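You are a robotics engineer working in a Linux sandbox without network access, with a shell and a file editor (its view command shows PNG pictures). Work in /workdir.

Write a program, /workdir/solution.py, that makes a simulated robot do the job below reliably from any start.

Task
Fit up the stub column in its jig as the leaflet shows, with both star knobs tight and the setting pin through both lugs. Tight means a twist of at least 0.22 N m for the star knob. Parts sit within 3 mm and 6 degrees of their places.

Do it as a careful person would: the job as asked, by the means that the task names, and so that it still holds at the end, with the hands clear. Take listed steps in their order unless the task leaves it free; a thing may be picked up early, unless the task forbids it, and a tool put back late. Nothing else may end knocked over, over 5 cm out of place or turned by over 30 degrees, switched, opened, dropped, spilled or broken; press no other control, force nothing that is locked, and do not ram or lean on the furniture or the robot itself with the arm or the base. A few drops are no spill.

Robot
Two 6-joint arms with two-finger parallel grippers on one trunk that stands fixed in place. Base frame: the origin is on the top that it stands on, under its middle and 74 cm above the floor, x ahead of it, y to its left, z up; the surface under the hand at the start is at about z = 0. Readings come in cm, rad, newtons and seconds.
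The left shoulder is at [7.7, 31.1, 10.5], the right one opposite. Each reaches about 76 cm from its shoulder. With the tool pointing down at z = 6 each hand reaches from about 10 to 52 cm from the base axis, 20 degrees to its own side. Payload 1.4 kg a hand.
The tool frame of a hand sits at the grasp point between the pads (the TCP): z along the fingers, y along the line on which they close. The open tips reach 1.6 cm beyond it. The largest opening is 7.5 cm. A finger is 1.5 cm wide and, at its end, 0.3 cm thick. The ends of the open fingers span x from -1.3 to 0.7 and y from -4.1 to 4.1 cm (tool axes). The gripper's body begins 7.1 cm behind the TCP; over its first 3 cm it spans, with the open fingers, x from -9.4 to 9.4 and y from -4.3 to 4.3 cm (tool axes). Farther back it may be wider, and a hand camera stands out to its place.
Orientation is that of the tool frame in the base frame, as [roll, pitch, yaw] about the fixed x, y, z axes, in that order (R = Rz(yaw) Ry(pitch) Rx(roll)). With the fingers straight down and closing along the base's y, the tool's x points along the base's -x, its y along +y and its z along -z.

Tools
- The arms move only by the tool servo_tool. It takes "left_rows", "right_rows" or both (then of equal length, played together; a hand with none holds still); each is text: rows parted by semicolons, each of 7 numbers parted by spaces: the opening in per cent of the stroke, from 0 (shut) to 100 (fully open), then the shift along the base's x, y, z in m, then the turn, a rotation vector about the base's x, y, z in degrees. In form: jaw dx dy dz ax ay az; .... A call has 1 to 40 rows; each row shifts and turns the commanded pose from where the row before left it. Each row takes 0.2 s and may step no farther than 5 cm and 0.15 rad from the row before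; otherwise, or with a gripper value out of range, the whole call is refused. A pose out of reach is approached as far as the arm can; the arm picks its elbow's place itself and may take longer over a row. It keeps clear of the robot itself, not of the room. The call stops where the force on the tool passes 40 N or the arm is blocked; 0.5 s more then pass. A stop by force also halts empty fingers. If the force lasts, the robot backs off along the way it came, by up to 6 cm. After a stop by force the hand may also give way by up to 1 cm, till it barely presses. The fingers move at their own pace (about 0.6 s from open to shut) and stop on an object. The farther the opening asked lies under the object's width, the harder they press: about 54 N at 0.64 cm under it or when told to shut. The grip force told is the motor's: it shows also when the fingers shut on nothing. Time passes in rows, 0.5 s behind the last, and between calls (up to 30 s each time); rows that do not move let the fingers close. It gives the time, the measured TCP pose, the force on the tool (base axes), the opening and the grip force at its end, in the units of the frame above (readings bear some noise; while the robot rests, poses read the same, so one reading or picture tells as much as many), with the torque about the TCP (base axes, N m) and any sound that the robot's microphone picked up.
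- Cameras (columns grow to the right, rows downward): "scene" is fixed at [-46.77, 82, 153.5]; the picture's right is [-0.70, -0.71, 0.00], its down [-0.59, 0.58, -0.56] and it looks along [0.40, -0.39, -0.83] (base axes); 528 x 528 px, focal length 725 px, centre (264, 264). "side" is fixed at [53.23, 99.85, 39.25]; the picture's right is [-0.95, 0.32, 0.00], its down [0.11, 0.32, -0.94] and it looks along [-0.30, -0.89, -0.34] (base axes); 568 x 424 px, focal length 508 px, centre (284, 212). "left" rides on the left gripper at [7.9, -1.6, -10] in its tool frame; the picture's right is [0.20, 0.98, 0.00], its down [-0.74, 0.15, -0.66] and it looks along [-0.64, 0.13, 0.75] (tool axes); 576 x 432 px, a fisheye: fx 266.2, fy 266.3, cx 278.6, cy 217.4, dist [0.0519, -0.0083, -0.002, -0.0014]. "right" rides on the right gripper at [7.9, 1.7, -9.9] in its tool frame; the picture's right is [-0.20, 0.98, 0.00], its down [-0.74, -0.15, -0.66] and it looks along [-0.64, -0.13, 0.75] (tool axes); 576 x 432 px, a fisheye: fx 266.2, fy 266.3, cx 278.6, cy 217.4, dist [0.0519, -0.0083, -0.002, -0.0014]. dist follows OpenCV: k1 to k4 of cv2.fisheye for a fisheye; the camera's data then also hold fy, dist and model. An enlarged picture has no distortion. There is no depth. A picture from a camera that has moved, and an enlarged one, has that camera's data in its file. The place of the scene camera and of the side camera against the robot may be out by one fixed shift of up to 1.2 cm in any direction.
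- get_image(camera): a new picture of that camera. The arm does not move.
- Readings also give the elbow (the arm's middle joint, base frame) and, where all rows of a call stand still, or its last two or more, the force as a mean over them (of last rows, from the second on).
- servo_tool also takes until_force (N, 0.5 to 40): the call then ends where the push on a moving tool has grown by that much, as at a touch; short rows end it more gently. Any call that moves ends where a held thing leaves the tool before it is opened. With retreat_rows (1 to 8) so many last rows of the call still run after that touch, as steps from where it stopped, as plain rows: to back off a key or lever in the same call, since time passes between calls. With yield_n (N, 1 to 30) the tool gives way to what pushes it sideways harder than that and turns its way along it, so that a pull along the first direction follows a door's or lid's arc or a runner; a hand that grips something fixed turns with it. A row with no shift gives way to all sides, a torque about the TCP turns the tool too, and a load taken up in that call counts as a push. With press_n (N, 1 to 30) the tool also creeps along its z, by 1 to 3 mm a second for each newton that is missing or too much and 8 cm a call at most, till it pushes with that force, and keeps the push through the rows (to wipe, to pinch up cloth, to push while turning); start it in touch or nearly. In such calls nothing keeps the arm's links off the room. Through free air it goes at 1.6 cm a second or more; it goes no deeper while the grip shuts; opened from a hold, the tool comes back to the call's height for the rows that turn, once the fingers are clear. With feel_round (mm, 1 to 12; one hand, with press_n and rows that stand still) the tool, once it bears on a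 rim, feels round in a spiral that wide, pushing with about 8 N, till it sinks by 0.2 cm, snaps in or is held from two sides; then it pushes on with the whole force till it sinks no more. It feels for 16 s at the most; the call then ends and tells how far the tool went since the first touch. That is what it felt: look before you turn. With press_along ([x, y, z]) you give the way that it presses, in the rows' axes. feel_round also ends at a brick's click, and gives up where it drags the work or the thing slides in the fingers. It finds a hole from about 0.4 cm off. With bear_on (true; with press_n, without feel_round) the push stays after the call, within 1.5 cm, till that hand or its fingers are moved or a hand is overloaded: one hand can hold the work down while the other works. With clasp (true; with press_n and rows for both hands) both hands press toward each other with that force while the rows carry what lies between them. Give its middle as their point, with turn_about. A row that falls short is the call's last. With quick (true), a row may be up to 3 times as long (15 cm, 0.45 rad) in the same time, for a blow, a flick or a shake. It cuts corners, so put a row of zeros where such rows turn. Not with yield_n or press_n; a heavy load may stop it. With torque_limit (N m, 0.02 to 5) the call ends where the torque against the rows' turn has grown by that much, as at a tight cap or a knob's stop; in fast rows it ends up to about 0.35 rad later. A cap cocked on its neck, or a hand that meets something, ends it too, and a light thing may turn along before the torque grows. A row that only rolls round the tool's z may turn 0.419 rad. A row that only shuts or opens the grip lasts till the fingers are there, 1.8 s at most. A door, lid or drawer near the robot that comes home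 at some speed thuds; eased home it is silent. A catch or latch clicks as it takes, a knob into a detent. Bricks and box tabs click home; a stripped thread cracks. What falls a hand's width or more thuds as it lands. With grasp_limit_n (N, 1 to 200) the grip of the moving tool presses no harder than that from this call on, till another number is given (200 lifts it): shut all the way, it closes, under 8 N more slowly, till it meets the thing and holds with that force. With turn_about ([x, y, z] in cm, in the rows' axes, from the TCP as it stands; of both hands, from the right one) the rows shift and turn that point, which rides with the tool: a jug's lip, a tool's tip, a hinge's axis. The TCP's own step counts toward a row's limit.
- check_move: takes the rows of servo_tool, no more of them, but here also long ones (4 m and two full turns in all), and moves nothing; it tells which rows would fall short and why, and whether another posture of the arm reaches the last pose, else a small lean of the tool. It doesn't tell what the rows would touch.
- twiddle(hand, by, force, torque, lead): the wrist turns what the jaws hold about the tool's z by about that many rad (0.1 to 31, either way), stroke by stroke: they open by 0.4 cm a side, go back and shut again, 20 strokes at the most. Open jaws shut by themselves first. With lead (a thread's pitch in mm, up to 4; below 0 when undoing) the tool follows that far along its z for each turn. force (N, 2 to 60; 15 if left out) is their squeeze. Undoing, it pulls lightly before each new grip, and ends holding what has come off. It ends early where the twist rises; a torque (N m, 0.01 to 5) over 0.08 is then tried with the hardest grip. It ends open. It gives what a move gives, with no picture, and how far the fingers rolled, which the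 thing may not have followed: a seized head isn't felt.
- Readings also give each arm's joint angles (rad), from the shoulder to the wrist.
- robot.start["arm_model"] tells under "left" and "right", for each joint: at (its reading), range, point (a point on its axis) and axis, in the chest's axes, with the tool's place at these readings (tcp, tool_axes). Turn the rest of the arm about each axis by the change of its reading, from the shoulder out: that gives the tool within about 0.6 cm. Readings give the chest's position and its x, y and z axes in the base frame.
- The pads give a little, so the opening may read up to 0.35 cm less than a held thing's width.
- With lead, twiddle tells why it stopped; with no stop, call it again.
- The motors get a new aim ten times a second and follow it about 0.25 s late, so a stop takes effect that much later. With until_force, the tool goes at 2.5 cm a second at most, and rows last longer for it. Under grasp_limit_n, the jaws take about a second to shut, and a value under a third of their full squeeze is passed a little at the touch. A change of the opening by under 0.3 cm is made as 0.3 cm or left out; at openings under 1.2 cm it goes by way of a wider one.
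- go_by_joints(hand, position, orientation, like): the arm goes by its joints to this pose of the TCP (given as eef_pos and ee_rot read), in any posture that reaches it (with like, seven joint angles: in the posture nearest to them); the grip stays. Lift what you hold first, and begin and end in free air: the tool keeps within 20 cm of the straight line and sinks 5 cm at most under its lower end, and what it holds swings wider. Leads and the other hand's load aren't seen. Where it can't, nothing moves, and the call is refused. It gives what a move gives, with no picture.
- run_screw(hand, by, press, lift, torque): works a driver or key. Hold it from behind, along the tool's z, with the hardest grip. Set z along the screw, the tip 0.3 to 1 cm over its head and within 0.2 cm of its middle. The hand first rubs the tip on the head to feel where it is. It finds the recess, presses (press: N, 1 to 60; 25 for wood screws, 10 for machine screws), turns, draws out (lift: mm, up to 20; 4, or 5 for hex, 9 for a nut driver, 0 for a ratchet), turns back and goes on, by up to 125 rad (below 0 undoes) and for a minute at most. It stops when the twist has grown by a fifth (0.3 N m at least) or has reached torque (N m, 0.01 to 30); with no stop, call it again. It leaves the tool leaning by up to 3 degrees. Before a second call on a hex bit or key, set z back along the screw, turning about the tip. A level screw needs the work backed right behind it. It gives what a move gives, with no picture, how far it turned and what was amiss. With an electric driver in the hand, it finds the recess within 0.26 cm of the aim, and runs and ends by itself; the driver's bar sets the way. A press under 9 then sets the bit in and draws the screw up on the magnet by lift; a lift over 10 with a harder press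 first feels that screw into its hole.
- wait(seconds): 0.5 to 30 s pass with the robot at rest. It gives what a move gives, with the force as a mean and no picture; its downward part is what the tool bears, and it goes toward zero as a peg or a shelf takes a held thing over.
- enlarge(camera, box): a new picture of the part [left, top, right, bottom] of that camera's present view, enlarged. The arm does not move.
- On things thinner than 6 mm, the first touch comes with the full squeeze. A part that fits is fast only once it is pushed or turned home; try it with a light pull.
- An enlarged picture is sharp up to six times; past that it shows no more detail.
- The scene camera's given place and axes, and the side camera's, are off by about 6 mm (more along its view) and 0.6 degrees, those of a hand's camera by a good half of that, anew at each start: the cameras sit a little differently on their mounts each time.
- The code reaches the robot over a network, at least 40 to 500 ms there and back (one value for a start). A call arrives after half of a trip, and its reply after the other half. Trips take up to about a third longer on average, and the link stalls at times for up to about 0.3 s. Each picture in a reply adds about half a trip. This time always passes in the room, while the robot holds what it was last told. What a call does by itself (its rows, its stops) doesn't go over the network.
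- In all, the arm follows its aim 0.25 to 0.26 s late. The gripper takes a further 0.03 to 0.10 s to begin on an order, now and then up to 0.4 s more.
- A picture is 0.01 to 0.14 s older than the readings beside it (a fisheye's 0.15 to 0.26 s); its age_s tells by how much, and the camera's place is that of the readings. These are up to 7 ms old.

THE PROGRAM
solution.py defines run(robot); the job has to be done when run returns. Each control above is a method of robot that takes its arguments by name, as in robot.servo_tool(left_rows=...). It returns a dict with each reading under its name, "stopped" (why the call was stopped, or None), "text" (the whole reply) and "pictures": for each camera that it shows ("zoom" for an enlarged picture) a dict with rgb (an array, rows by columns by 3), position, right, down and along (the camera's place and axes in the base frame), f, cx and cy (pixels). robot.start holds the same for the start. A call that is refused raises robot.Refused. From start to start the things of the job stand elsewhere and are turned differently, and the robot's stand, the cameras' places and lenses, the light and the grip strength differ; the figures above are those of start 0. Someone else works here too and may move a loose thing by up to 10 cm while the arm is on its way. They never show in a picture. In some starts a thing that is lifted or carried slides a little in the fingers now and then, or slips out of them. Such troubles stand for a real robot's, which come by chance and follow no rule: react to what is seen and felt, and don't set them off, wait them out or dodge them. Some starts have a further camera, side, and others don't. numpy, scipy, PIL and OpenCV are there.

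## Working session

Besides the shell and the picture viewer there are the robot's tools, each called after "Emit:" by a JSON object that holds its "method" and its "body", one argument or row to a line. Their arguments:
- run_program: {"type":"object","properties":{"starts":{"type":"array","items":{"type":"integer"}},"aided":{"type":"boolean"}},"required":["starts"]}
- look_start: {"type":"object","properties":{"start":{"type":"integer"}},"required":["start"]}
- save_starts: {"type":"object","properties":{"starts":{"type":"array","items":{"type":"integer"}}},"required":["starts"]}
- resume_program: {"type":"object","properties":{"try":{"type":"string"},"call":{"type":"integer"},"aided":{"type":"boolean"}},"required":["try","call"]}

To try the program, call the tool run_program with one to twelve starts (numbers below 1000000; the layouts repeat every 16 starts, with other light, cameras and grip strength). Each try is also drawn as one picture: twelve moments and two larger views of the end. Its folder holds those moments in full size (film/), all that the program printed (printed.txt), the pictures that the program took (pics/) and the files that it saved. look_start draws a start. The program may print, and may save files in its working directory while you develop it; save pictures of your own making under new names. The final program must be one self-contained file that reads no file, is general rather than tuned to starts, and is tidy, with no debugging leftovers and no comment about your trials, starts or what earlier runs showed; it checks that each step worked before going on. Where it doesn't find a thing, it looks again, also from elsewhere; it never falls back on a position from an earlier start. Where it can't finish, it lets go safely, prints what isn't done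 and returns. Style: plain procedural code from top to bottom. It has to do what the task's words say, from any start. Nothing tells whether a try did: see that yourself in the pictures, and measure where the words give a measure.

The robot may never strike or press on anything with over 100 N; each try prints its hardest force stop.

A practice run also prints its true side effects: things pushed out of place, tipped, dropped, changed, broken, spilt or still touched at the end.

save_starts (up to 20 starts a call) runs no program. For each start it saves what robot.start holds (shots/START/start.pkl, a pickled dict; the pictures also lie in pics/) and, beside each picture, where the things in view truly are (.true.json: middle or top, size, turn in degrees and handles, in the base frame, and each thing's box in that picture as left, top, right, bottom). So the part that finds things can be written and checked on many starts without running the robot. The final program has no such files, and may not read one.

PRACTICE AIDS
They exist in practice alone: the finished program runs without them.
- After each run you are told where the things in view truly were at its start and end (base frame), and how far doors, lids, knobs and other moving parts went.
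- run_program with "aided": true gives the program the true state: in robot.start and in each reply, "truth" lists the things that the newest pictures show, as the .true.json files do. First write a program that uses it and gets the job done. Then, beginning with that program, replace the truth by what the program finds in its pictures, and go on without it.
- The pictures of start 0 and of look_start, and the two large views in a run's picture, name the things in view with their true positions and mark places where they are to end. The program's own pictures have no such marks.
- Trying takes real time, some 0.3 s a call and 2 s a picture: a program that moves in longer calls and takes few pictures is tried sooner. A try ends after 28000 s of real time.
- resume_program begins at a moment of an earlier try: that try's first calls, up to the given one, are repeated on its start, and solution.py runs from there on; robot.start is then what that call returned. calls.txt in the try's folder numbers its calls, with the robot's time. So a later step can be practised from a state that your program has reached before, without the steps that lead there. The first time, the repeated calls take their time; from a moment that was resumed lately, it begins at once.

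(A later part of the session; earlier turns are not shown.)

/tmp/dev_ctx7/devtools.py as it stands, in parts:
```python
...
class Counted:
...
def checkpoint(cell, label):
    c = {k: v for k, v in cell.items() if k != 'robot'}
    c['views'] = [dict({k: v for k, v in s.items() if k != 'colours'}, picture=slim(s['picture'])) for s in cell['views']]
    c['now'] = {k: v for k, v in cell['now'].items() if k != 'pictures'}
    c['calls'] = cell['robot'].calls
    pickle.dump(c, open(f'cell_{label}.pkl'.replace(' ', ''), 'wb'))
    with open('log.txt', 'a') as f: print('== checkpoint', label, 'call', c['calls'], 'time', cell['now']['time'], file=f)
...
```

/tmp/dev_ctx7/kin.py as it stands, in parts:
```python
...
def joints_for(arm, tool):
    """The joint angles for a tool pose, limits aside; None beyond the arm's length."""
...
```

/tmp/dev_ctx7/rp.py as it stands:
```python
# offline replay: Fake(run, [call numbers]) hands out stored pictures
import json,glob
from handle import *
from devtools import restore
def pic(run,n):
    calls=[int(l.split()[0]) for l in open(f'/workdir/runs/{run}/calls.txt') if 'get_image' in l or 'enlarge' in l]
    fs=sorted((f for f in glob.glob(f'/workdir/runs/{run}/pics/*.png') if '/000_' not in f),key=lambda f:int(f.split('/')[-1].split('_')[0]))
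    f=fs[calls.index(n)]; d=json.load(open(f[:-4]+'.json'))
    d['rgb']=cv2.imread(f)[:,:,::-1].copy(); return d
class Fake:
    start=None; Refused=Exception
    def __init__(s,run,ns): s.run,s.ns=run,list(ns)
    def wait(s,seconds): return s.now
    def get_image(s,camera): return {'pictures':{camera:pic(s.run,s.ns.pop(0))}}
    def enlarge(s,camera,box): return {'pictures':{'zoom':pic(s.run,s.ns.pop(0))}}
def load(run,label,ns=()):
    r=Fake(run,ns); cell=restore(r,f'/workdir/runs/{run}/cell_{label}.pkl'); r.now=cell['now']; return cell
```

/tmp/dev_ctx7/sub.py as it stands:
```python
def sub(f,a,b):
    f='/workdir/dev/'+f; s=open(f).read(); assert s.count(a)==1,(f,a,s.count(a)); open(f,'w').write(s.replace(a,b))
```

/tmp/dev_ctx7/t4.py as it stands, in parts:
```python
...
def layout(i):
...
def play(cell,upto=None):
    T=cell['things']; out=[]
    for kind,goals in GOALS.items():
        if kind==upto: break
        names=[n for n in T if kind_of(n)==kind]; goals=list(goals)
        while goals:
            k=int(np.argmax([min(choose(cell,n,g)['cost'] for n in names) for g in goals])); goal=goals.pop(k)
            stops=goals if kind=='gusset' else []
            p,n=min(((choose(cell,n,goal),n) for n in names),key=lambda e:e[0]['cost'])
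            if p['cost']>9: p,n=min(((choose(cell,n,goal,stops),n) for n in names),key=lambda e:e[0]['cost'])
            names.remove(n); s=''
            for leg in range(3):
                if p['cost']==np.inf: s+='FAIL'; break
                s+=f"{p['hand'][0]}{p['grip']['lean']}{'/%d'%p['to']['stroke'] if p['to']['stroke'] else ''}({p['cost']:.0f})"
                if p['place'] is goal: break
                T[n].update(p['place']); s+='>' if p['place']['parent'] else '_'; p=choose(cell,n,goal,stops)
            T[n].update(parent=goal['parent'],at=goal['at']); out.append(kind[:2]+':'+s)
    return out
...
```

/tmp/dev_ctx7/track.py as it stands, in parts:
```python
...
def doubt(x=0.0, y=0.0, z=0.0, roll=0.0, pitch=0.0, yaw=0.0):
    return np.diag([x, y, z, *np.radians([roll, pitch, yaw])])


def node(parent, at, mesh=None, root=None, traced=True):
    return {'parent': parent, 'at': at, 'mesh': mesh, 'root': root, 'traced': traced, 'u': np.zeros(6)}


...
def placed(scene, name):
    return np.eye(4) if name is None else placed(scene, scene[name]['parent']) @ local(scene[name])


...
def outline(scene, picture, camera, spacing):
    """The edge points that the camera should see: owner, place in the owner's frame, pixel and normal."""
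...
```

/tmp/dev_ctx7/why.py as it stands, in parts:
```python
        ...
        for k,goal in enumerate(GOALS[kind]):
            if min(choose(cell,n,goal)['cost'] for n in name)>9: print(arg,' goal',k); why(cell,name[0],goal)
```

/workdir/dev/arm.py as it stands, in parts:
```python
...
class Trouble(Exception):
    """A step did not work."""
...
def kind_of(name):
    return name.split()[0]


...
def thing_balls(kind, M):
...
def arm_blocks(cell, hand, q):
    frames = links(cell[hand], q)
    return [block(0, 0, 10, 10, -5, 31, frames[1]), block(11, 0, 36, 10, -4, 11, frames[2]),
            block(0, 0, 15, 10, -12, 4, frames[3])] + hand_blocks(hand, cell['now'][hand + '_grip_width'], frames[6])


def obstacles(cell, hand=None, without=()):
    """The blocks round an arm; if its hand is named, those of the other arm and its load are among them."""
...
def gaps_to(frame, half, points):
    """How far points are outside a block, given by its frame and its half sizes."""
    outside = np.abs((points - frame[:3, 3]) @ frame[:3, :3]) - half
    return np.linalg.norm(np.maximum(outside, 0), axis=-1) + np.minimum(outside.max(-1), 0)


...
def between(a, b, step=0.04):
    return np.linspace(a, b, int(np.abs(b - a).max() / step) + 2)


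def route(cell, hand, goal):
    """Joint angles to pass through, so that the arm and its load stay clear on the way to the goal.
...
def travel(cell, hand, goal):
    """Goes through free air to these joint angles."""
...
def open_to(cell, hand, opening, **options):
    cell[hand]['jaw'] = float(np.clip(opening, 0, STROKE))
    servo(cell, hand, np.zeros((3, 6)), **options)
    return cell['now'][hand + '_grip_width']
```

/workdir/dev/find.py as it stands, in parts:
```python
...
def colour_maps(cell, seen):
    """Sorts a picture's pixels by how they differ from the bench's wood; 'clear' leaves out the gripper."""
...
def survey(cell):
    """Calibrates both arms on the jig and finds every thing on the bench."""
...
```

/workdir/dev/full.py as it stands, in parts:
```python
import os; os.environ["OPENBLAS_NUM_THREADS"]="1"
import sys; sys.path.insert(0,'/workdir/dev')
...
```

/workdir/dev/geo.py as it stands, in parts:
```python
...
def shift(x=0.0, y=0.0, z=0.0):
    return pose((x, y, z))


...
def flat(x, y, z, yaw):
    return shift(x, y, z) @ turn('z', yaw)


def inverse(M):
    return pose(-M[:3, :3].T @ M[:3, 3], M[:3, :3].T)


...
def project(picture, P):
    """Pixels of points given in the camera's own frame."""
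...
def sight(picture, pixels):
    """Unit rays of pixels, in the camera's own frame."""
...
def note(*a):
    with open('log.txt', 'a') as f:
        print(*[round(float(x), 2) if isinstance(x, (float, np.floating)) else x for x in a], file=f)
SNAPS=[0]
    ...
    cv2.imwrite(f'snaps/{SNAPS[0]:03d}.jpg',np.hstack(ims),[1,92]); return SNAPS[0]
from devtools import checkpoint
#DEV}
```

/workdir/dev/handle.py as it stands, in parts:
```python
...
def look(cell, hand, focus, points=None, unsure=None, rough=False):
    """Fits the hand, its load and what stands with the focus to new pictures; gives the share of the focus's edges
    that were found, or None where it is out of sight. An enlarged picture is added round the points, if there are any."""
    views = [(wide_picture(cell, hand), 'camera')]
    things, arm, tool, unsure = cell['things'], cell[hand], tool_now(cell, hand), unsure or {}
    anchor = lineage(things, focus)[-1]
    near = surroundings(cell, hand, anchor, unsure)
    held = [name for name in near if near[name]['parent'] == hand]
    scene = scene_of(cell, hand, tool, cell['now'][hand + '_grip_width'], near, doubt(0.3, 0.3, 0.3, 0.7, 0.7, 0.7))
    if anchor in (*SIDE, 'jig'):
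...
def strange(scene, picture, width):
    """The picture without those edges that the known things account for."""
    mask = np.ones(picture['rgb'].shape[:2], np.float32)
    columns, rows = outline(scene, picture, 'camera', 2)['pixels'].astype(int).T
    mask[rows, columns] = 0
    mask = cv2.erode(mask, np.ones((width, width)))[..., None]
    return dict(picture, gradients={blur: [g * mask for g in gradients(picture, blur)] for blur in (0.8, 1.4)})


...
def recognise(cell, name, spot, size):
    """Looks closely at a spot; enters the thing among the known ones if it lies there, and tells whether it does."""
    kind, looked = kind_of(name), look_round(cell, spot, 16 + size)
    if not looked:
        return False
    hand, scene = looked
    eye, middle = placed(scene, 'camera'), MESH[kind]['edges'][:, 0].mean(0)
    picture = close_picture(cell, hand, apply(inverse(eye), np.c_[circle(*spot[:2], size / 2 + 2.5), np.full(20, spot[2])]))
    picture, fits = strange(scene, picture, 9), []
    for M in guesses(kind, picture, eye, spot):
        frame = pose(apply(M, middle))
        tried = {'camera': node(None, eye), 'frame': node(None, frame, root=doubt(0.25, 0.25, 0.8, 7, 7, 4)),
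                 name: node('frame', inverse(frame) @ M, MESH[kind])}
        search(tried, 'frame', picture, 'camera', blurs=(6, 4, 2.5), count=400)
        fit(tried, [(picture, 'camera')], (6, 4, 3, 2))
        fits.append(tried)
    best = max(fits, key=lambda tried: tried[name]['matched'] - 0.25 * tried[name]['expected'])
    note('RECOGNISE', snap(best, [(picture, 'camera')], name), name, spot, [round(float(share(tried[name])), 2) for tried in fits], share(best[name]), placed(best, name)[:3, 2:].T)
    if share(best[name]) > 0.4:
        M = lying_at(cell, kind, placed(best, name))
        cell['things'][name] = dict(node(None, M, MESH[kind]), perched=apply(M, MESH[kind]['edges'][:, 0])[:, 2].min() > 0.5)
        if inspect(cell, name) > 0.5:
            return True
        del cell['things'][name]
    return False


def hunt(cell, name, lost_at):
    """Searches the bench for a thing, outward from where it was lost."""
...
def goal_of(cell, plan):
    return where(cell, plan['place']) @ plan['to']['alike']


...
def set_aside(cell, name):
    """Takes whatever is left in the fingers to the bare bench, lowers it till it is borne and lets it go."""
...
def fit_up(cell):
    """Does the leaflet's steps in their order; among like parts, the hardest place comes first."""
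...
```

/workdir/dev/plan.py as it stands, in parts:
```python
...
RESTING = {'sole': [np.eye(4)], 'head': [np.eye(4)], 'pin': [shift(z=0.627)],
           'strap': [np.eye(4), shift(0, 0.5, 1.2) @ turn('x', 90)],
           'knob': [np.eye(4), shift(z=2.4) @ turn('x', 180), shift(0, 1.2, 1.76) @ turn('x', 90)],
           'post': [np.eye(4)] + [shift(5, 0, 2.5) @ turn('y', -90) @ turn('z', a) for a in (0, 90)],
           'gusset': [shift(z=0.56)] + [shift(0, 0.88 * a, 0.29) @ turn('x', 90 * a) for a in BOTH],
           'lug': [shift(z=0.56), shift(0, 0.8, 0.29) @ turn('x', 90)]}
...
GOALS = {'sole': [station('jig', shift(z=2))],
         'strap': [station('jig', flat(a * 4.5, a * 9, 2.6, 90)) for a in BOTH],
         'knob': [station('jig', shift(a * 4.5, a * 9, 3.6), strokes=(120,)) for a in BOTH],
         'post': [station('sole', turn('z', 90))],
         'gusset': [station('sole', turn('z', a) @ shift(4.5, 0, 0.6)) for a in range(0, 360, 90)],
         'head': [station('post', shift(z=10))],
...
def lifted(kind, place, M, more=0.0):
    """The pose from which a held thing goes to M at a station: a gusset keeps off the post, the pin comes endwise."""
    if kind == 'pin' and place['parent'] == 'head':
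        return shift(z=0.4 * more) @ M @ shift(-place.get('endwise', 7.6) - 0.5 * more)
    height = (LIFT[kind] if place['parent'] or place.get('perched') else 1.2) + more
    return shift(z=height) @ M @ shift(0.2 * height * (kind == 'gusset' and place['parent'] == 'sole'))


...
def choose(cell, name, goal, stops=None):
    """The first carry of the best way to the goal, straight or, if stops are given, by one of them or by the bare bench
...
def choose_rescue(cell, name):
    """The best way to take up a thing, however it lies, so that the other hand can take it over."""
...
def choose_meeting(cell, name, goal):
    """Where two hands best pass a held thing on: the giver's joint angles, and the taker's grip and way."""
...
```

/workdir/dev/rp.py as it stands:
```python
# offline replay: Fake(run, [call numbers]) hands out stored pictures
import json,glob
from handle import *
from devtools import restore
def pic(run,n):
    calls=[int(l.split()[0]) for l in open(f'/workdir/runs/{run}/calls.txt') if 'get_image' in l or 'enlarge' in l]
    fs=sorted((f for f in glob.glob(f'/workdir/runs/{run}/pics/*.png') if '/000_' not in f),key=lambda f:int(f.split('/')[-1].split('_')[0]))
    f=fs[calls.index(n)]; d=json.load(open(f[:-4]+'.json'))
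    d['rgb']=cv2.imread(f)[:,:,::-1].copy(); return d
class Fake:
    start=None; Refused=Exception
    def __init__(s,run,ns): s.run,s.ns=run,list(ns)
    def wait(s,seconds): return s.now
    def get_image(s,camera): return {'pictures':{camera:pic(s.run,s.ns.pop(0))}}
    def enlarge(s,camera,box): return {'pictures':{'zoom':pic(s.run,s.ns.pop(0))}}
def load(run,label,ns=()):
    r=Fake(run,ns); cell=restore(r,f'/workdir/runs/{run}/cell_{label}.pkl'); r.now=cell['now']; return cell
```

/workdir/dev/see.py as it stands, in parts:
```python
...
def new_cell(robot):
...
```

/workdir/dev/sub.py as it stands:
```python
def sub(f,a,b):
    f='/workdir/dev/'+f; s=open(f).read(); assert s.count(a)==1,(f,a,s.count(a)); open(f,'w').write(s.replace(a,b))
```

```bash
cd /workdir/dev && sed -i "s/choose(cell,n,g)\['cost'\]/choose(cell,n,g).get('cost',np.inf)/; s/e\[0\]\['cost'\]/e[0].get('cost',np.inf)/; s/if p\['cost'\]>9/if p.get('cost',np.inf)>9/; s/if p\['cost'\]==np.inf/if not p/" t4.py && sed -i "s/choose(cell,n,goal)\['cost'\]/choose(cell,n,goal).get('cost',np.inf)/" why.py && cd /tmp/w && rm -f log.txt && cat > t.py <<'E'
import os; os.environ["OPENBLAS_NUM_THREADS"]="1"
import sys; sys.path.insert(0,'/workdir/dev')
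from t4 import *
rng=np.random.default_rng(1)
for kind,name in (('gusset','gusset 1'),('lug','lug 1'),('knob','knob 1'),('post','post'),('strap','strap 1'),('pin','pin'),('head','head')):
    cell=layout(8); T=cell['things']; play(cell,kind)
    for rest in RESTING[kind][1:] or RESTING[kind]:
        out=[]
        for trial in range(8):
            from handle import put, lying_at
            while True:
                M=flat(rng.uniform(18,42),rng.uniform(-15,40),0,rng.uniform(0,360))@rest
                B=obstacles(cell,without=[name]); P=thing_balls(kind,M)[:,:3]
                for z in (0,2,2.6):
                    g=min(gaps_to(f,h,P+(0,0,z+.01)).min() for f,h in B)
                    if g>0: break
                if g>0 and (z==0 or np.mean(np.min([gaps_to(f,h,P[P[:,2]<.7]+(0,0,z-.7)) for f,h in B],0)<0)>.6): break
            put(T,name,None,shift(z=z)@M,False); t0=time.time()
            p=choose(cell,name,GOALS[kind][0],[])
            if p: out.append(f"z{z}:d{p['cost']:.0f}"); continue
            p=choose_rescue(cell,name)
            if not p: out.append(f'z{z}:NONE{M[:2,3].round()}'); continue
            put(T,name,p['hand'],inverse(p['grip']['tool'])); T[name]['grip']=p['grip']; cell['now'][p['hand']+'_grip_width']=p['grip']['width']
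            try: q,g,way=choose_meeting(cell,name,GOALS[kind][0]); out.append(f"z{z}:{p['hand'][0]}{p['grip']['lean']}({p['cost']:.0f})>{g['lean']}")
            except Trouble: out.append(f'z{z}:NOMEET')
        print(kind,' '.join(out),f'{time.time()-t0:.1f}s',flush=True)
E
python t.py; tail -5 log.txt
```

```text
gusset z0:l0(3)>45 z0:r15(3)>0 z0:r0(3)>0 z0:l0(2)>0 z0:r0(2)>0 z2.6:NONE[33. 24.] z0:l0(2)>0 z0:r0(4)>0 1.6s
gusset z2.6:NONE[28. 23.] z0:r0(6)>0 z2:r0(2)>0 z0:l0(2)>45 z0:NONE[39. -6.] z0:l0(3)>0 z0:r0(2)>0 z0:l0(4)>0 1.7s
lug z0:r0(2)>45 z0:l-15(3)>45 z0:l0(2)>58 z0:l15(3)>58 z0:l0(2)>58 z0:l0(2)>58 z0:l0(4)>52 z0:r0(2)>45 1.8s
knob z2.6:l30(3)>0 z2.6:l30(3)>0 z2:l42(4)>0 z0:r30(2)>0 z0:l30(3)>0 z0:r30(3)>0 z0:l30(3)>0 z2:r15(3)>0 4.7s
knob z2.6:l0(3)>0 z0:l0(3)>0 z0:r-15(3)>0 z0:r0(3)>0 z0:l-15(3)>0 z2.6:d10 z0:l0(2)>0 z0:r0(3)>0 4.6s
post z2.6:d10 z2.6:d6 z0:d10 z2.6:d7 z2.6:d5 z2:d11 z2.6:d9 z2.6:l30(2)>60 2.2s
post z2.6:d5 z2:d4 z2.6:d10 z2:r0(2)>30 z0:d11 z2.6:d6 z2.6:d10 z2.6:d10 0.6s
strap z2:r0(2)>24 z0:l0(4)>24 z2.6:l0(2)>12 z2.6:d14 z0:l0(3)>24 z0:l0(2)>12 z2.6:l0(2)>24 z2.6:d15 2.4s
pin z2.6:d3 z2:d5 z2.6:d3 z2.6:d7 z2:d5 z2:d11 z2:d5 z2:d5 1.4s
head z0:d6 z2:d10 z0:d10 z2:d10 z2.6:d8 z2:d10 z2:d10 z2:NONE[31. -9.] 0.7s
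MEET left 7.61 570 24 [-0.35 -0.27  2.4   0.3  -0.55  0.9 ] [ 0.84  0.06  2.05  0.22  0.33 -0.71]
MEET left 6.72 79 12 [-1.22 -0.92  2.54  0.83  0.04 -1.19] [ 0.95  0.51  1.48  0.74  0.79 -0.66]
MEET left 7.61 570 24 [-0.35 -0.27  2.4   0.3  -0.55  0.9 ] [ 0.84  0.06  2.05  0.22  0.33 -0.71]
MEET left 6.72 79 12 [-1.22 -0.92  2.54  0.83  0.04 -1.19] [ 0.95  0.51  1.48  0.74  0.79 -0.66]
MEET left 7.61 570 24 [-0.35 -0.27  2.4   0.3  -0.55  0.9 ] [ 0.84  0.06  2.05  0.22  0.33 -0.71]
```

```bash
cd /workdir/dev && cat > drops.py <<'E'
import os; os.environ["OPENBLAS_NUM_THREADS"]="1"
import sys; sys.path.insert(0,'/workdir/dev')
from handle import *
import handle
from devtools import *
import traceback
CHANCE={'sole':.5,'strap':.3,'knob':.7,'post':.6,'gusset':.6,'head':.6,'lug':.7,'pin':.8}
def run(robot):
    cell=new_cell(Counted(robot))
    rng=np.random.default_rng(int(abs(robot.start['left_eef_pos'][0]*1000+robot.start['pictures']['left']['rgb'].sum()%997)))
    seen=set(); carry0,bring0=handle.carry,handle.bring
    def carry(cell,name,plan):
        hand=plan['hand']
        if name not in seen:
            seen.add(name)
            if rng.random()<CHANCE[kind_of(name)]:
                M,back=goal_of(cell,plan),inverse(cell['things'][name]['at'])
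                qs=[joints_for(cell[hand],lifted(kind_of(name),plan['place'],M,m)@back) for m in (2,1,0)]
                path=route(cell,hand,next(q for q in qs if q is not None))
                dense=np.vstack([between(a,b,0.02) for a,b in zip(path,path[1:])]); f=rng.uniform(0.05,1)
                travel(cell,hand,dense[int(f*(len(dense)-1))])
                open_to(cell,hand,plan['grip']['width']+1.0); open_to(cell,hand,0)
                note('DROP',name,f,placed(cell['things'],name)[:3,3],'t',cell['now']['time'])
                raise Trouble('dropped')
        carry0(cell,name,plan)
    def bring(cell,name,goal,stops):
        try: bring0(cell,name,goal,stops)
        except Exception as e:
            note('GIVEUP',name,traceback.format_exc()); checkpoint(cell,'giveup'+name); print('GIVEUP',name,repr(e))
            if kind_of(name) in ('sole','post','head','lug','pin'): raise
            cell['unseen']=[]
            if name in cell['things'] and cell['things'][name]['parent'] in SIDE: set_aside(cell,name)
    handle.carry,handle.bring=carry,bring
    handle.screw_down=lambda *a:None; handle.true_up=lambda *a:None
    try:
        survey(cell); checkpoint(cell,'survey'); fit_up(cell)
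    except Exception as e:
        note(traceback.format_exc()); checkpoint(cell,'fail'); print('FAIL',repr(e))
E
cp drops.py ../solution.py
cat > /tmp/w/e5.py <<'E'
import sys; sys.path.insert(0,'/workdir/dev')
from sub import sub
sub('handle.py',"""    picture, fits = strange(scene, picture, 9), []
""","""    keep(dict(scene=scene, picture=picture, spot=spot, name=name, size=size), 'rec')
    picture, fits = strange(scene, picture, 9), []
""")
sub('geo.py',"from devtools import checkpoint","""from devtools import checkpoint
def keep(d,label):
    os.makedirs('snaps',exist_ok=True); pickle.dump(d,open(f'snaps/{label}{SNAPS[0]+1:03d}.pkl','wb'))""")
E
python /tmp/w/e5.py; cd /tmp/w; rm -rf log.txt snaps; ls /workdir/runs/033_start128/*.pkl | tail -22 | xargs -n1 basename | tr '\n' ' '; tail -22 /workdir/runs/033_start128/calls.txt | cut -c1-90
```

```text
cell_carriedsole.pkl cell_fail.pkl cell_survey.pkl cell_trouble0.pkl cell_trouble1.pkl cell_trouble2.pkl cell_trouble3.pkl cell_trouble4.pkl cell_trouble5.pkl cell_trouble6.pkl cell_trouble7.pkl cell_trouble8.pkl cell_trouble9.pkl 599 907.4 s wait
600 907.5 s get_image
601 907.8 s enlarge
602 909.4 s servo_tool
603 910.5 s wait
604 910.6 s get_image
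605 910.9 s enlarge
606 912.8 s servo_tool
607 914.5 s servo_tool
608 915.9 s servo_tool
609 917.1 s wait
610 917.2 s get_image
611 917.4 s enlarge
612 921.0 s servo_tool
613 923.6 s servo_tool
614 927.7 s servo_tool
615 932.0 s servo_tool
616 933.6 s servo_tool
617 936.1 s servo_tool
618 941.3 s servo_tool
619 942.4 s wait
620 942.6 s get_image
```

```bash
cd /tmp/w; cat > r2.py <<'E'
import os; os.environ["OPENBLAS_NUM_THREADS"]="1"
import sys; sys.path.insert(0,'/workdir/dev')
from rp import *
import handle
c=load('033_start128','fail')
wide=pic('033_start128',620); hand=c['views'][-1]['hand']
print(hand,list(c['things']))
def view(cell,*a,**k): return hand
def wide_picture(cell,h): return wide
def close_picture(cell,h,P):
    xy=P[:,:2]/P[:,2:]; lo,hi=xy.min(0),xy.max(0); s=(hi-lo).max(); f=576/s; cc=288-f*(lo+hi)/2
    z={'f':f,'cx':cc[0],'cy':cc[1]}; px=np.stack(np.meshgrid(np.arange(576)+.5,np.arange(576)+.5),-1)
    z['rgb']=cv2.remap(wide['rgb'],(project(wide,sight(z,px))-.5).astype(np.float32),None,cv2.INTER_CUBIC); return z
handle.view,handle.wide_picture,handle.close_picture=view,wide_picture,close_picture
t0=time.time()
c['things'].setdefault('rest',node(None,flat(40,-40,0,0),MESH['rest']))
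try: hunt(c,'sole',np.array([32,15,8.]))
except Trouble as e: print(e)
print(time.time()-t0, c['things'].get('sole',{}).get('at'))
E
timeout 300 python r2.py; head -12 log.txt; ls snaps | head
```

```text
left ['left', 'right', 'jig', 'rest', 'head', 'holder', 'gusset 1', 'gusset 2', 'gusset 3', 'gusset 4', 'lug 1', 'lug 2', 'pin', 'leaflet', 'strap 1', 'strap 2', 'knob 1', 'knob 2', 'post']
look 1 jig jigg=0.67/371 hand [-0.16 -0.14 -0.07  0.2  -0.48  0.02]
   moved jig [0. 0. 0. 0. 0. 0.] 0.0
001.jpgTraceback (most recent call last):
  File "/tmp/w/r2.py", line 17, in <module>
    try: hunt(c,'sole',np.array([32,15,8.]))
         ~~~~^^^^^^^^^^^^^^^^^^^^^^^^^^^^^^^
  File "/workdir/dev/handle.py", line 311, in hunt
    spots += strange_spots(cell, looked[1], size, lost_at + (dx, dy, 0))
             ~~~~~~~~~~~~~^^^^^^^^^^^^^^^^^^^^^^^^^^^^^^^^^^^^^^^^^^^^^^
  File "/workdir/dev/handle.py", line 215, in strange_spots
    strength = np.sqrt((gx * gx + gy * gy).sum(2)) * cv2.erode(colour_maps(cell, seen)['clear'], np.ones((7, 7)))
                                                     ~~~~~~~~~^^^^^^^^^^^^^^^^^^^^^^^^^^^^^^^^^^^^^^^^^^^^^^^^^^^
cv2.error: OpenCV(4.12.0) /io/opencv/modules/imgproc/src/morph.simd.hpp:756: error: (-213:The function/feature is not implemented) Unsupported data type (=7) in function 'getMorphologyRowFilter'
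```

```bash
cd /tmp/w; python - <<'E'
import sys; sys.path.insert(0,'/workdir/dev')
from sub import sub
sub('handle.py',"cv2.erode(colour_maps(cell, seen)['clear'], np.ones((7, 7)))","cv2.erode(colour_maps(cell, seen)['clear'].astype(np.uint8), np.ones((7, 7)))")
E
rm -rf log.txt snaps; timeout 300 python r2.py; head -12 log.txt; ls snaps | head; python -c "
import cv2,numpy as np,glob
im=np.hstack([cv2.imread(f)[:,-576:] for f in sorted(glob.glob('snaps/*.jpg'))[1:3]]); cv2.imwrite('/tmp/a.png',(255*(im/255.)**0.75).astype(np.uint8))"
```

```text
left ['left', 'right', 'jig', 'rest', 'head', 'holder', 'gusset 1', 'gusset 2', 'gusset 3', 'gusset 4', 'lug 1', 'lug 2', 'pin', 'leaflet', 'strap 1', 'strap 2', 'knob 1', 'knob 2', 'post']
the sole was not found
119.09713554382324 None
look 1 jig jigg=0.67/371 hand [-0.16 -0.14 -0.07  0.2  -0.48  0.02]
   moved jig [0. 0. 0. 0. 0. 0.] 0.0
SPOTS [32.  15.  34.  16.2 40.4 25.4 24.8  9.8 35.2  5. ]
look 2 jig jigg=0.67/370 hand [-0.03  0.01 -0.   -0.03 -0.07  0.  ]
   moved jig [0. 0. 0. 0. 0. 0.] 0.0
RECOGNISE 3 sole [32. 15.  2.] [0.4, 0.4, 0.41, 0.4, 0.4, 0.4, 0.4, 0.4, 0.4, 0.4] 0.41 [[ 0.04 -0.22  0.97]
 [34.19 17.62  3.38]]
look 4 sole sole=0.77/228 hand [ 0.   -0.01 -0.    0.44  0.1  -0.  ]
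   moved sole [ 0.03 -0.16 -0.04  0.01 -0.08  0.33] 0.04
AGAIN sole sole 0.41 0.39 9.88 -5.62
look 5 sole sole=0.41/1006 hand [-0.02 -0.02  0.02  0.22 -0.18 -0.04]
   moved sole [-0.08 -0.05 -0.01 -0.01  0.06 -0.25] 0.01
001.jpg
002.jpg
003.jpg
004.jpg
005.jpg
006.jpg
007.jpg
008.jpg
009.jpg
010.jpg
```

View /tmp/a.png

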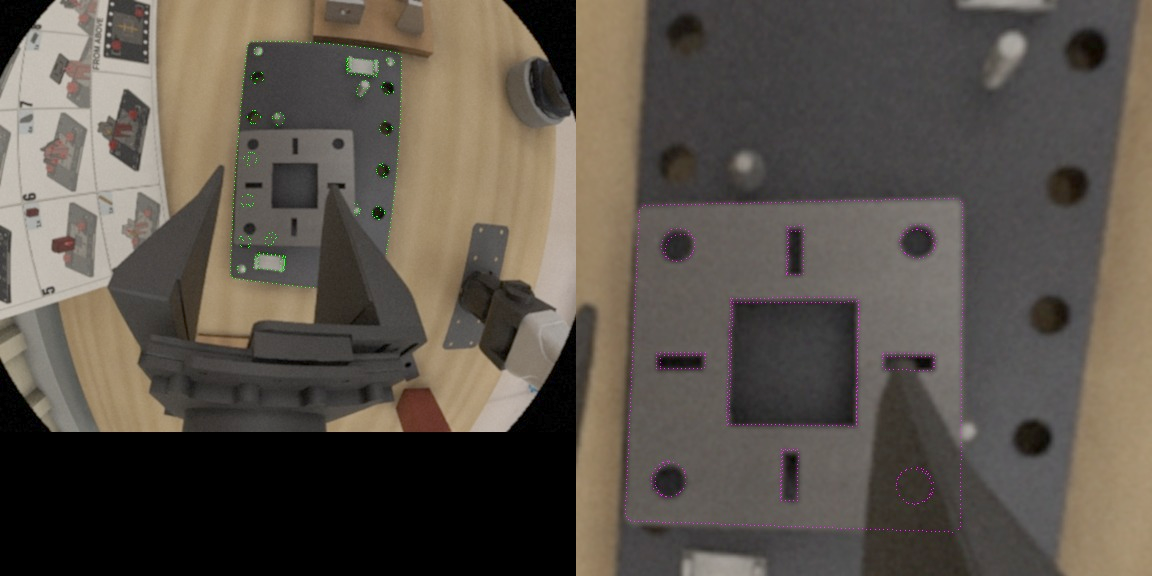

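```bash
cd /tmp/w; python - <<'E'
import sys; sys.path.insert(0,'/workdir/dev')
from sub import sub
sub('handle.py',"""    columns, rows = outline(scene, picture, 'camera', 2)['pixels'].astype(int).T""","""    columns, rows = outline(dict(scene, fingers=dict(scene['fingers'], traced=True)), picture, 'camera', 2)['pixels'].astype(int).T""")
sub('handle.py',"""        tried = {'camera': node(None, eye), 'frame': node(None, frame, root=doubt(0.25, 0.25, 0.8, 7, 7, 4)),
                 name: node('frame', inverse(frame) @ M, MESH[kind])}
""","""        tried = {key: dict(n, traced=False) for key, n in scene.items() if key in (hand, 'fingers', 'camera', 'post')}
        tried |= {'frame': node(None, frame, root=doubt(0.25, 0.25, 0.8, 7, 7, 4)), name: node('frame', inverse(frame) @ M, MESH[kind])}
""")
sub('handle.py',"""        tried = {key: dict(n, traced=False) for key, n in scene.items() if key in (hand, 'fingers', 'camera', 'post')}""",
"""        tried = {key: node(None, placed(scene, key), n['mesh'], traced=False) for key, n in scene.items() if key in ('fingers', 'camera', 'post')}""")
E
rm -rf log.txt snaps; timeout 25 python r2.py; head -8 log.txt
```

```text
look 1 jig jigg=0.67/371 hand [-0.16 -0.14 -0.07  0.2  -0.48  0.02]
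   moved jig [0. 0. 0. 0. 0. 0.] 0.0
SPOTS [32.  15.  34.  16.2 40.4 25.4 24.8  9.8 35.2  5. ]
look 2 jig jigg=0.67/370 hand [-0.03  0.01 -0.   -0.03 -0.07  0.  ]
   moved jig [0. 0. 0. 0. 0. 0.] 0.0
RECOGNISE 3 sole [32. 15.  2.] [0.44, 0.44, 0.45, 0.44, 0.44, 0.44, 0.44, 0.44, 0.44, 0.44] 0.45 [[ 0.04 -0.22  0.97]
 [34.2  17.61  3.38]]
look 4 sole sole=0.78/228 hand [ 0.01 -0.01 -0.    0.4   0.17  0.02]
```

Emit:
{"method": "run_program", "body": {
  "starts": [200,198,194,201]
}}

```text
start 200: the program ran to its end; ended at 1723 s after 1286 calls; force stops 0; side effects: none; picture: runs/035_start200/film.png
truly, at the start (base frame, cm): sole plate middle [33.1, 40.3, 2.3], turned -93.0 degrees; slotted head plate middle [46.1, 39.6, 2.3], turned -93.0 degrees; square post middle [13.9, 47.8, 5.3], turned -38.0 degrees; stiffener gusset middle [25.3, -6.2, 4.7], turned 165.0 degrees; stiffener gusset middle [24.0, -11.0, 4.7], turned 165.0 degrees; stiffener gusset middle [22.7, -15.8, 4.7], turned 165.0 degrees; stiffener gusset middle [21.4, -20.7, 4.7], turned 165.0 degrees; fork lug middle [33.4, -8.3, 3.9], turned 165.0 degrees; fork lug middle [32.1, -13.2, 3.9], turned 165.0 degrees; setting pin middle [30.1, -20.9, 3.4], turned -105.0 degrees; clamp strap middle [22.8, 62.2, 0.5], turned -65.0 degrees; clamp strap middle [44.5, 55.7, 0.5], turned 30.0 degrees; star knob middle [47.3, 5.1, 1.2], turned -92.0 degrees; star knob middle [55.1, -23.4, 1.2], turned -156.0 degrees; plate rest middle [38.4, 40.0, 1.0], turned -93.0 degrees; gusset holder middle [27.4, -14.5, 1.6], turned -105.0 degrees
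truly, at the end (base frame, cm): sole plate middle [32.0, 15.0, 2.3], turned 180.0 degrees; slotted head plate middle [46.1, 39.6, 2.3], turned -93.0 degrees; square post middle [16.2, 40.9, 2.5], turned -96.0 degrees; stiffener gusset middle [25.3, -6.2, 4.7], turned 165.0 degrees; stiffener gusset middle [24.0, -11.0, 4.7], turned 165.0 degrees; stiffener gusset middle [22.7, -15.8, 4.7], turned 165.0 degrees; stiffener gusset middle [21.4, -20.7, 4.7], turned 165.0 degrees; fork lug middle [33.4, -8.3, 3.9], turned 165.0 degrees; fork lug middle [32.1, -13.2, 3.9], turned 165.0 degrees; setting pin middle [30.1, -20.9, 3.4], turned -105.0 degrees; clamp strap middle [36.5, 25.5, 3.2], turned 180.0 degrees; star knob middle [27.5, 6.0, 5.6], turned -179.0 degrees; star knob middle [36.5, 24.0, 5.6], turned 0.0 degrees; plate rest middle [38.4, 40.0, 1.0], turned -93.0 degrees; gusset holder middle [27.4, -14.5, 1.6], turned -105.0 degrees
GIVEUP strap 1 Trouble('no hand can take the strap 1 as it lies')
GIVEUP post Trouble('the post could not be brought to its place')
FAIL Trouble('the post could not be brought to its place')

start 198: the program ran to its end; ended at 2190 s after 1589 calls; force stops 0; side effects: none; picture: runs/035_start198/film.png
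truly, at the start (base frame, cm): sole plate middle [33.7, 30.1, 2.3], turned -88.0 degrees; slotted head plate middle [46.7, 30.4, 2.3], turned -88.0 degrees; square post middle [44.0, 47.7, 5.3], turned -53.0 degrees; stiffener gusset middle [16.3, -20.2, 4.7], turned -158.0 degrees; stiffener gusset middle [18.3, -24.8, 4.7], turned -158.0 degrees; stiffener gusset middle [20.2, -29.4, 4.7], turned -158.0 degrees; stiffener gusset middle [22.1, -34.0, 4.7], turned -158.0 degrees; fork lug middle [24.2, -16.9, 3.9], turned -158.0 degrees; fork lug middle [26.1, -21.6, 3.9], turned -158.0 degrees; setting pin middle [29.1, -29.0, 3.4], turned -68.0 degrees; clamp strap middle [12.6, 15.3, 0.5], turned -102.0 degrees; clamp strap middle [35.6, 56.0, 0.5], turned 86.0 degrees; star knob middle [45.7, -15.2, 1.2], turned -12.0 degrees; star knob middle [47.2, 3.5, 1.2], turned 120.0 degrees; plate rest middle [38.9, 30.2, 1.0], turned -88.0 degrees; gusset holder middle [23.1, -25.5, 1.6], turned -68.0 degrees
truly, at the end (base frame, cm): sole plate middle [32.0, 5.0, 2.3], turned -180.0 degrees; slotted head plate middle [32.0, 5.1, 12.3], turned -1.0 degrees; square post middle [32.0, 5.1, 7.3], turned -180.0 degrees; stiffener gusset middle [19.4, -0.1, 1.9], turned -99.0 degrees; stiffener gusset middle [18.3, -24.8, 4.7], turned -157.0 degrees; stiffener gusset middle [32.0, 0.6, 5.3], turned -90.0 degrees; stiffener gusset middle [32.0, 9.5, 5.3], turned 90.0 degrees; fork lug middle [32.7, -10.6, 2.2], turned -175.0 degrees; fork lug middle [26.1, -21.6, 3.9], turned -157.0 degrees; setting pin middle [29.1, -29.0, 3.4], turned -67.0 degrees; clamp strap middle [36.5, 14.1, 3.1], turned -90.0 degrees; clamp strap middle [27.5, -3.9, 3.1], turned -90.0 degrees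; star knob middle [27.5, -4.0, 5.6], turned -60.0 degrees; star knob middle [36.5, 14.0, 5.6], turned -60.0 degrees; plate rest middle [38.9, 30.2, 1.0], turned -88.0 degrees; gusset holder middle [23.1, -25.5, 1.6], turned -67.0 degrees
GIVEUP gusset 1 Trouble('no hand can take the gusset 1 as it lies')
GIVEUP gusset 2 Trouble('no hand can take the gusset 2 as it lies')
GIVEUP lug 1 Trouble('no hand can take the lug 1 as it lies')
FAIL Trouble('no hand can take the lug 1 as it lies')

start 194: the program ran to its end; ended at 2478 s after 1692 calls; force stops 1, the hardest at 40 N; side effects: col post is still touched; picture: runs/035_start194/film.png
truly, at the start (base frame, cm): sole plate middle [32.9, 51.1, 2.3], turned -95.0 degrees; slotted head plate middle [45.8, 49.9, 2.3], turned -95.0 degrees; square post middle [17.6, 60.9, 5.3], turned -122.0 degrees; stiffener gusset middle [29.0, 3.5, 4.7], turned 147.0 degrees; stiffener gusset middle [26.3, -0.7, 4.7], turned 147.0 degrees; stiffener gusset middle [23.6, -4.9, 4.7], turned 147.0 degrees; stiffener gusset middle [20.9, -9.1, 4.7], turned 147.0 degrees; fork lug middle [36.1, -1.0, 3.9], turned 147.0 degrees; fork lug middle [33.4, -5.3, 3.9], turned 147.0 degrees; setting pin middle [29.1, -12.0, 3.4], turned -123.0 degrees; clamp strap middle [45.3, 77.4, 0.5], turned -50.0 degrees; clamp strap middle [8.4, 49.5, 0.5], turned 149.0 degrees; star knob middle [48.6, 16.7, 1.2], turned -28.0 degrees; star knob middle [59.4, -3.8, 1.2], turned 134.0 degrees; plate rest middle [38.1, 50.6, 1.0], turned -95.0 degrees; stub column leaflet middle [65.2, 26.3, 13.3], turned -91.0 degrees
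truly, at the end (base frame, cm): sole plate middle [32.0, 25.0, 2.3], turned -180.0 degrees; slotted head plate middle [45.8, 49.9, 2.3], turned -95.0 degrees; square post middle [32.0, 25.3, 10.0], turned 0.0 degrees; stiffener gusset middle [29.0, 3.5, 4.7], turned 147.0 degrees; stiffener gusset middle [26.3, -0.7, 4.7], turned 147.0 degrees; stiffener gusset middle [23.6, -4.9, 4.7], turned 147.0 degrees; stiffener gusset middle [20.9, -9.1, 4.7], turned 147.0 degrees; fork lug middle [36.1, -1.0, 3.9], turned 147.0 degrees; fork lug middle [33.4, -5.3, 3.9], turned 147.0 degrees; setting pin middle [29.1, -12.0, 3.4], turned -123.0 degrees; clamp strap middle [27.6, 16.1, 3.1], turned -90.0 degrees; clamp strap middle [36.4, 34.0, 3.1], turned 90.0 degrees; star knob middle [27.5, 16.0, 5.6], turned -179.0 degrees; star knob middle [53.2, 18.8, 1.7], turned 159.0 degrees; plate rest middle [38.1, 50.6, 1.0], turned -95.0 degrees; gusset holder middle [28.5, -5.1, 1.6], turned -123.0 degrees
GIVEUP knob 2 Trouble('no hand can take the knob 2 as it lies')
GIVEUP post Trouble('the post could not be brought to its place')
FAIL Trouble('the post could not be brought to its place')

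start 201: the program ran to its end; ended at 839 s after 371 calls; force stops 0; side effects: none; picture: runs/035_start201/film.png
truly, at the start (base frame, cm): sole plate middle [33.4, 41.2, 2.3], turned -82.0 degrees; slotted head plate middle [46.2, 43.1, 2.3], turned -82.0 degrees; square post middle [40.4, 64.0, 5.3], turned -56.0 degrees; stiffener gusset middle [24.9, -6.9, 4.7], turned 164.0 degrees; stiffener gusset middle [23.5, -11.7, 4.7], turned 164.0 degrees; stiffener gusset middle [22.2, -16.5, 4.7], turned 164.0 degrees; stiffener gusset middle [20.8, -21.3, 4.7], turned 164.0 degrees; fork lug middle [33.0, -9.1, 3.9], turned 164.0 degrees; fork lug middle [31.7, -14.0, 3.9], turned 164.0 degrees; setting pin middle [29.5, -21.7, 3.4], turned -106.0 degrees; clamp strap middle [30.2, 60.3, 0.5], turned 87.0 degrees; clamp strap middle [10.6, 50.4, 0.5], turned -157.0 degrees; star knob middle [17.5, 2.8, 1.2], turned 118.0 degrees; star knob middle [51.1, -18.7, 1.2], turned -126.0 degrees; plate rest middle [38.6, 42.0, 1.0], turned -82.0 degrees; gusset holder middle [26.9, -15.2, 1.6], turned -106.0 degrees
truly, at the end (base frame, cm): sole plate middle [35.7, 20.3, 4.2], turned -161.0 degrees; slotted head plate middle [46.2, 43.1, 2.3], turned -82.0 degrees; square post middle [40.4, 64.0, 5.3], turned -56.0 degrees; stiffener gusset middle [24.9, -6.9, 4.7], turned 164.0 degrees; stiffener gusset middle [23.5, -11.7, 4.7], turned 164.0 degrees; stiffener gusset middle [22.2, -16.5, 4.7], turned 164.0 degrees; stiffener gusset middle [20.8, -21.3, 4.7], turned 164.0 degrees; fork lug middle [33.0, -9.1, 3.9], turned 164.0 degrees; fork lug middle [31.7, -14.0, 3.9], turned 164.0 degrees; setting pin middle [29.5, -21.7, 3.4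], turned -106.0 degrees; clamp strap middle [30.2, 60.3, 0.5], turned 87.0 degrees; clamp strap middle [10.6, 50.4, 0.5], turned -157.0 degrees; star knob middle [17.5, 2.8, 1.2], turned 118.0 degrees; star knob middle [51.1, -18.7, 1.2], turned -126.0 degrees; stub column leaflet middle [65.5, 7.0, 13.3], turned -92.0 degrees; plate rest middle [38.6, 42.0, 1.0], turned -82.0 degrees
GIVEUP sole Trouble('no hand can take the sole as it lies')
FAIL Trouble('no hand can take the sole as it lies')
```

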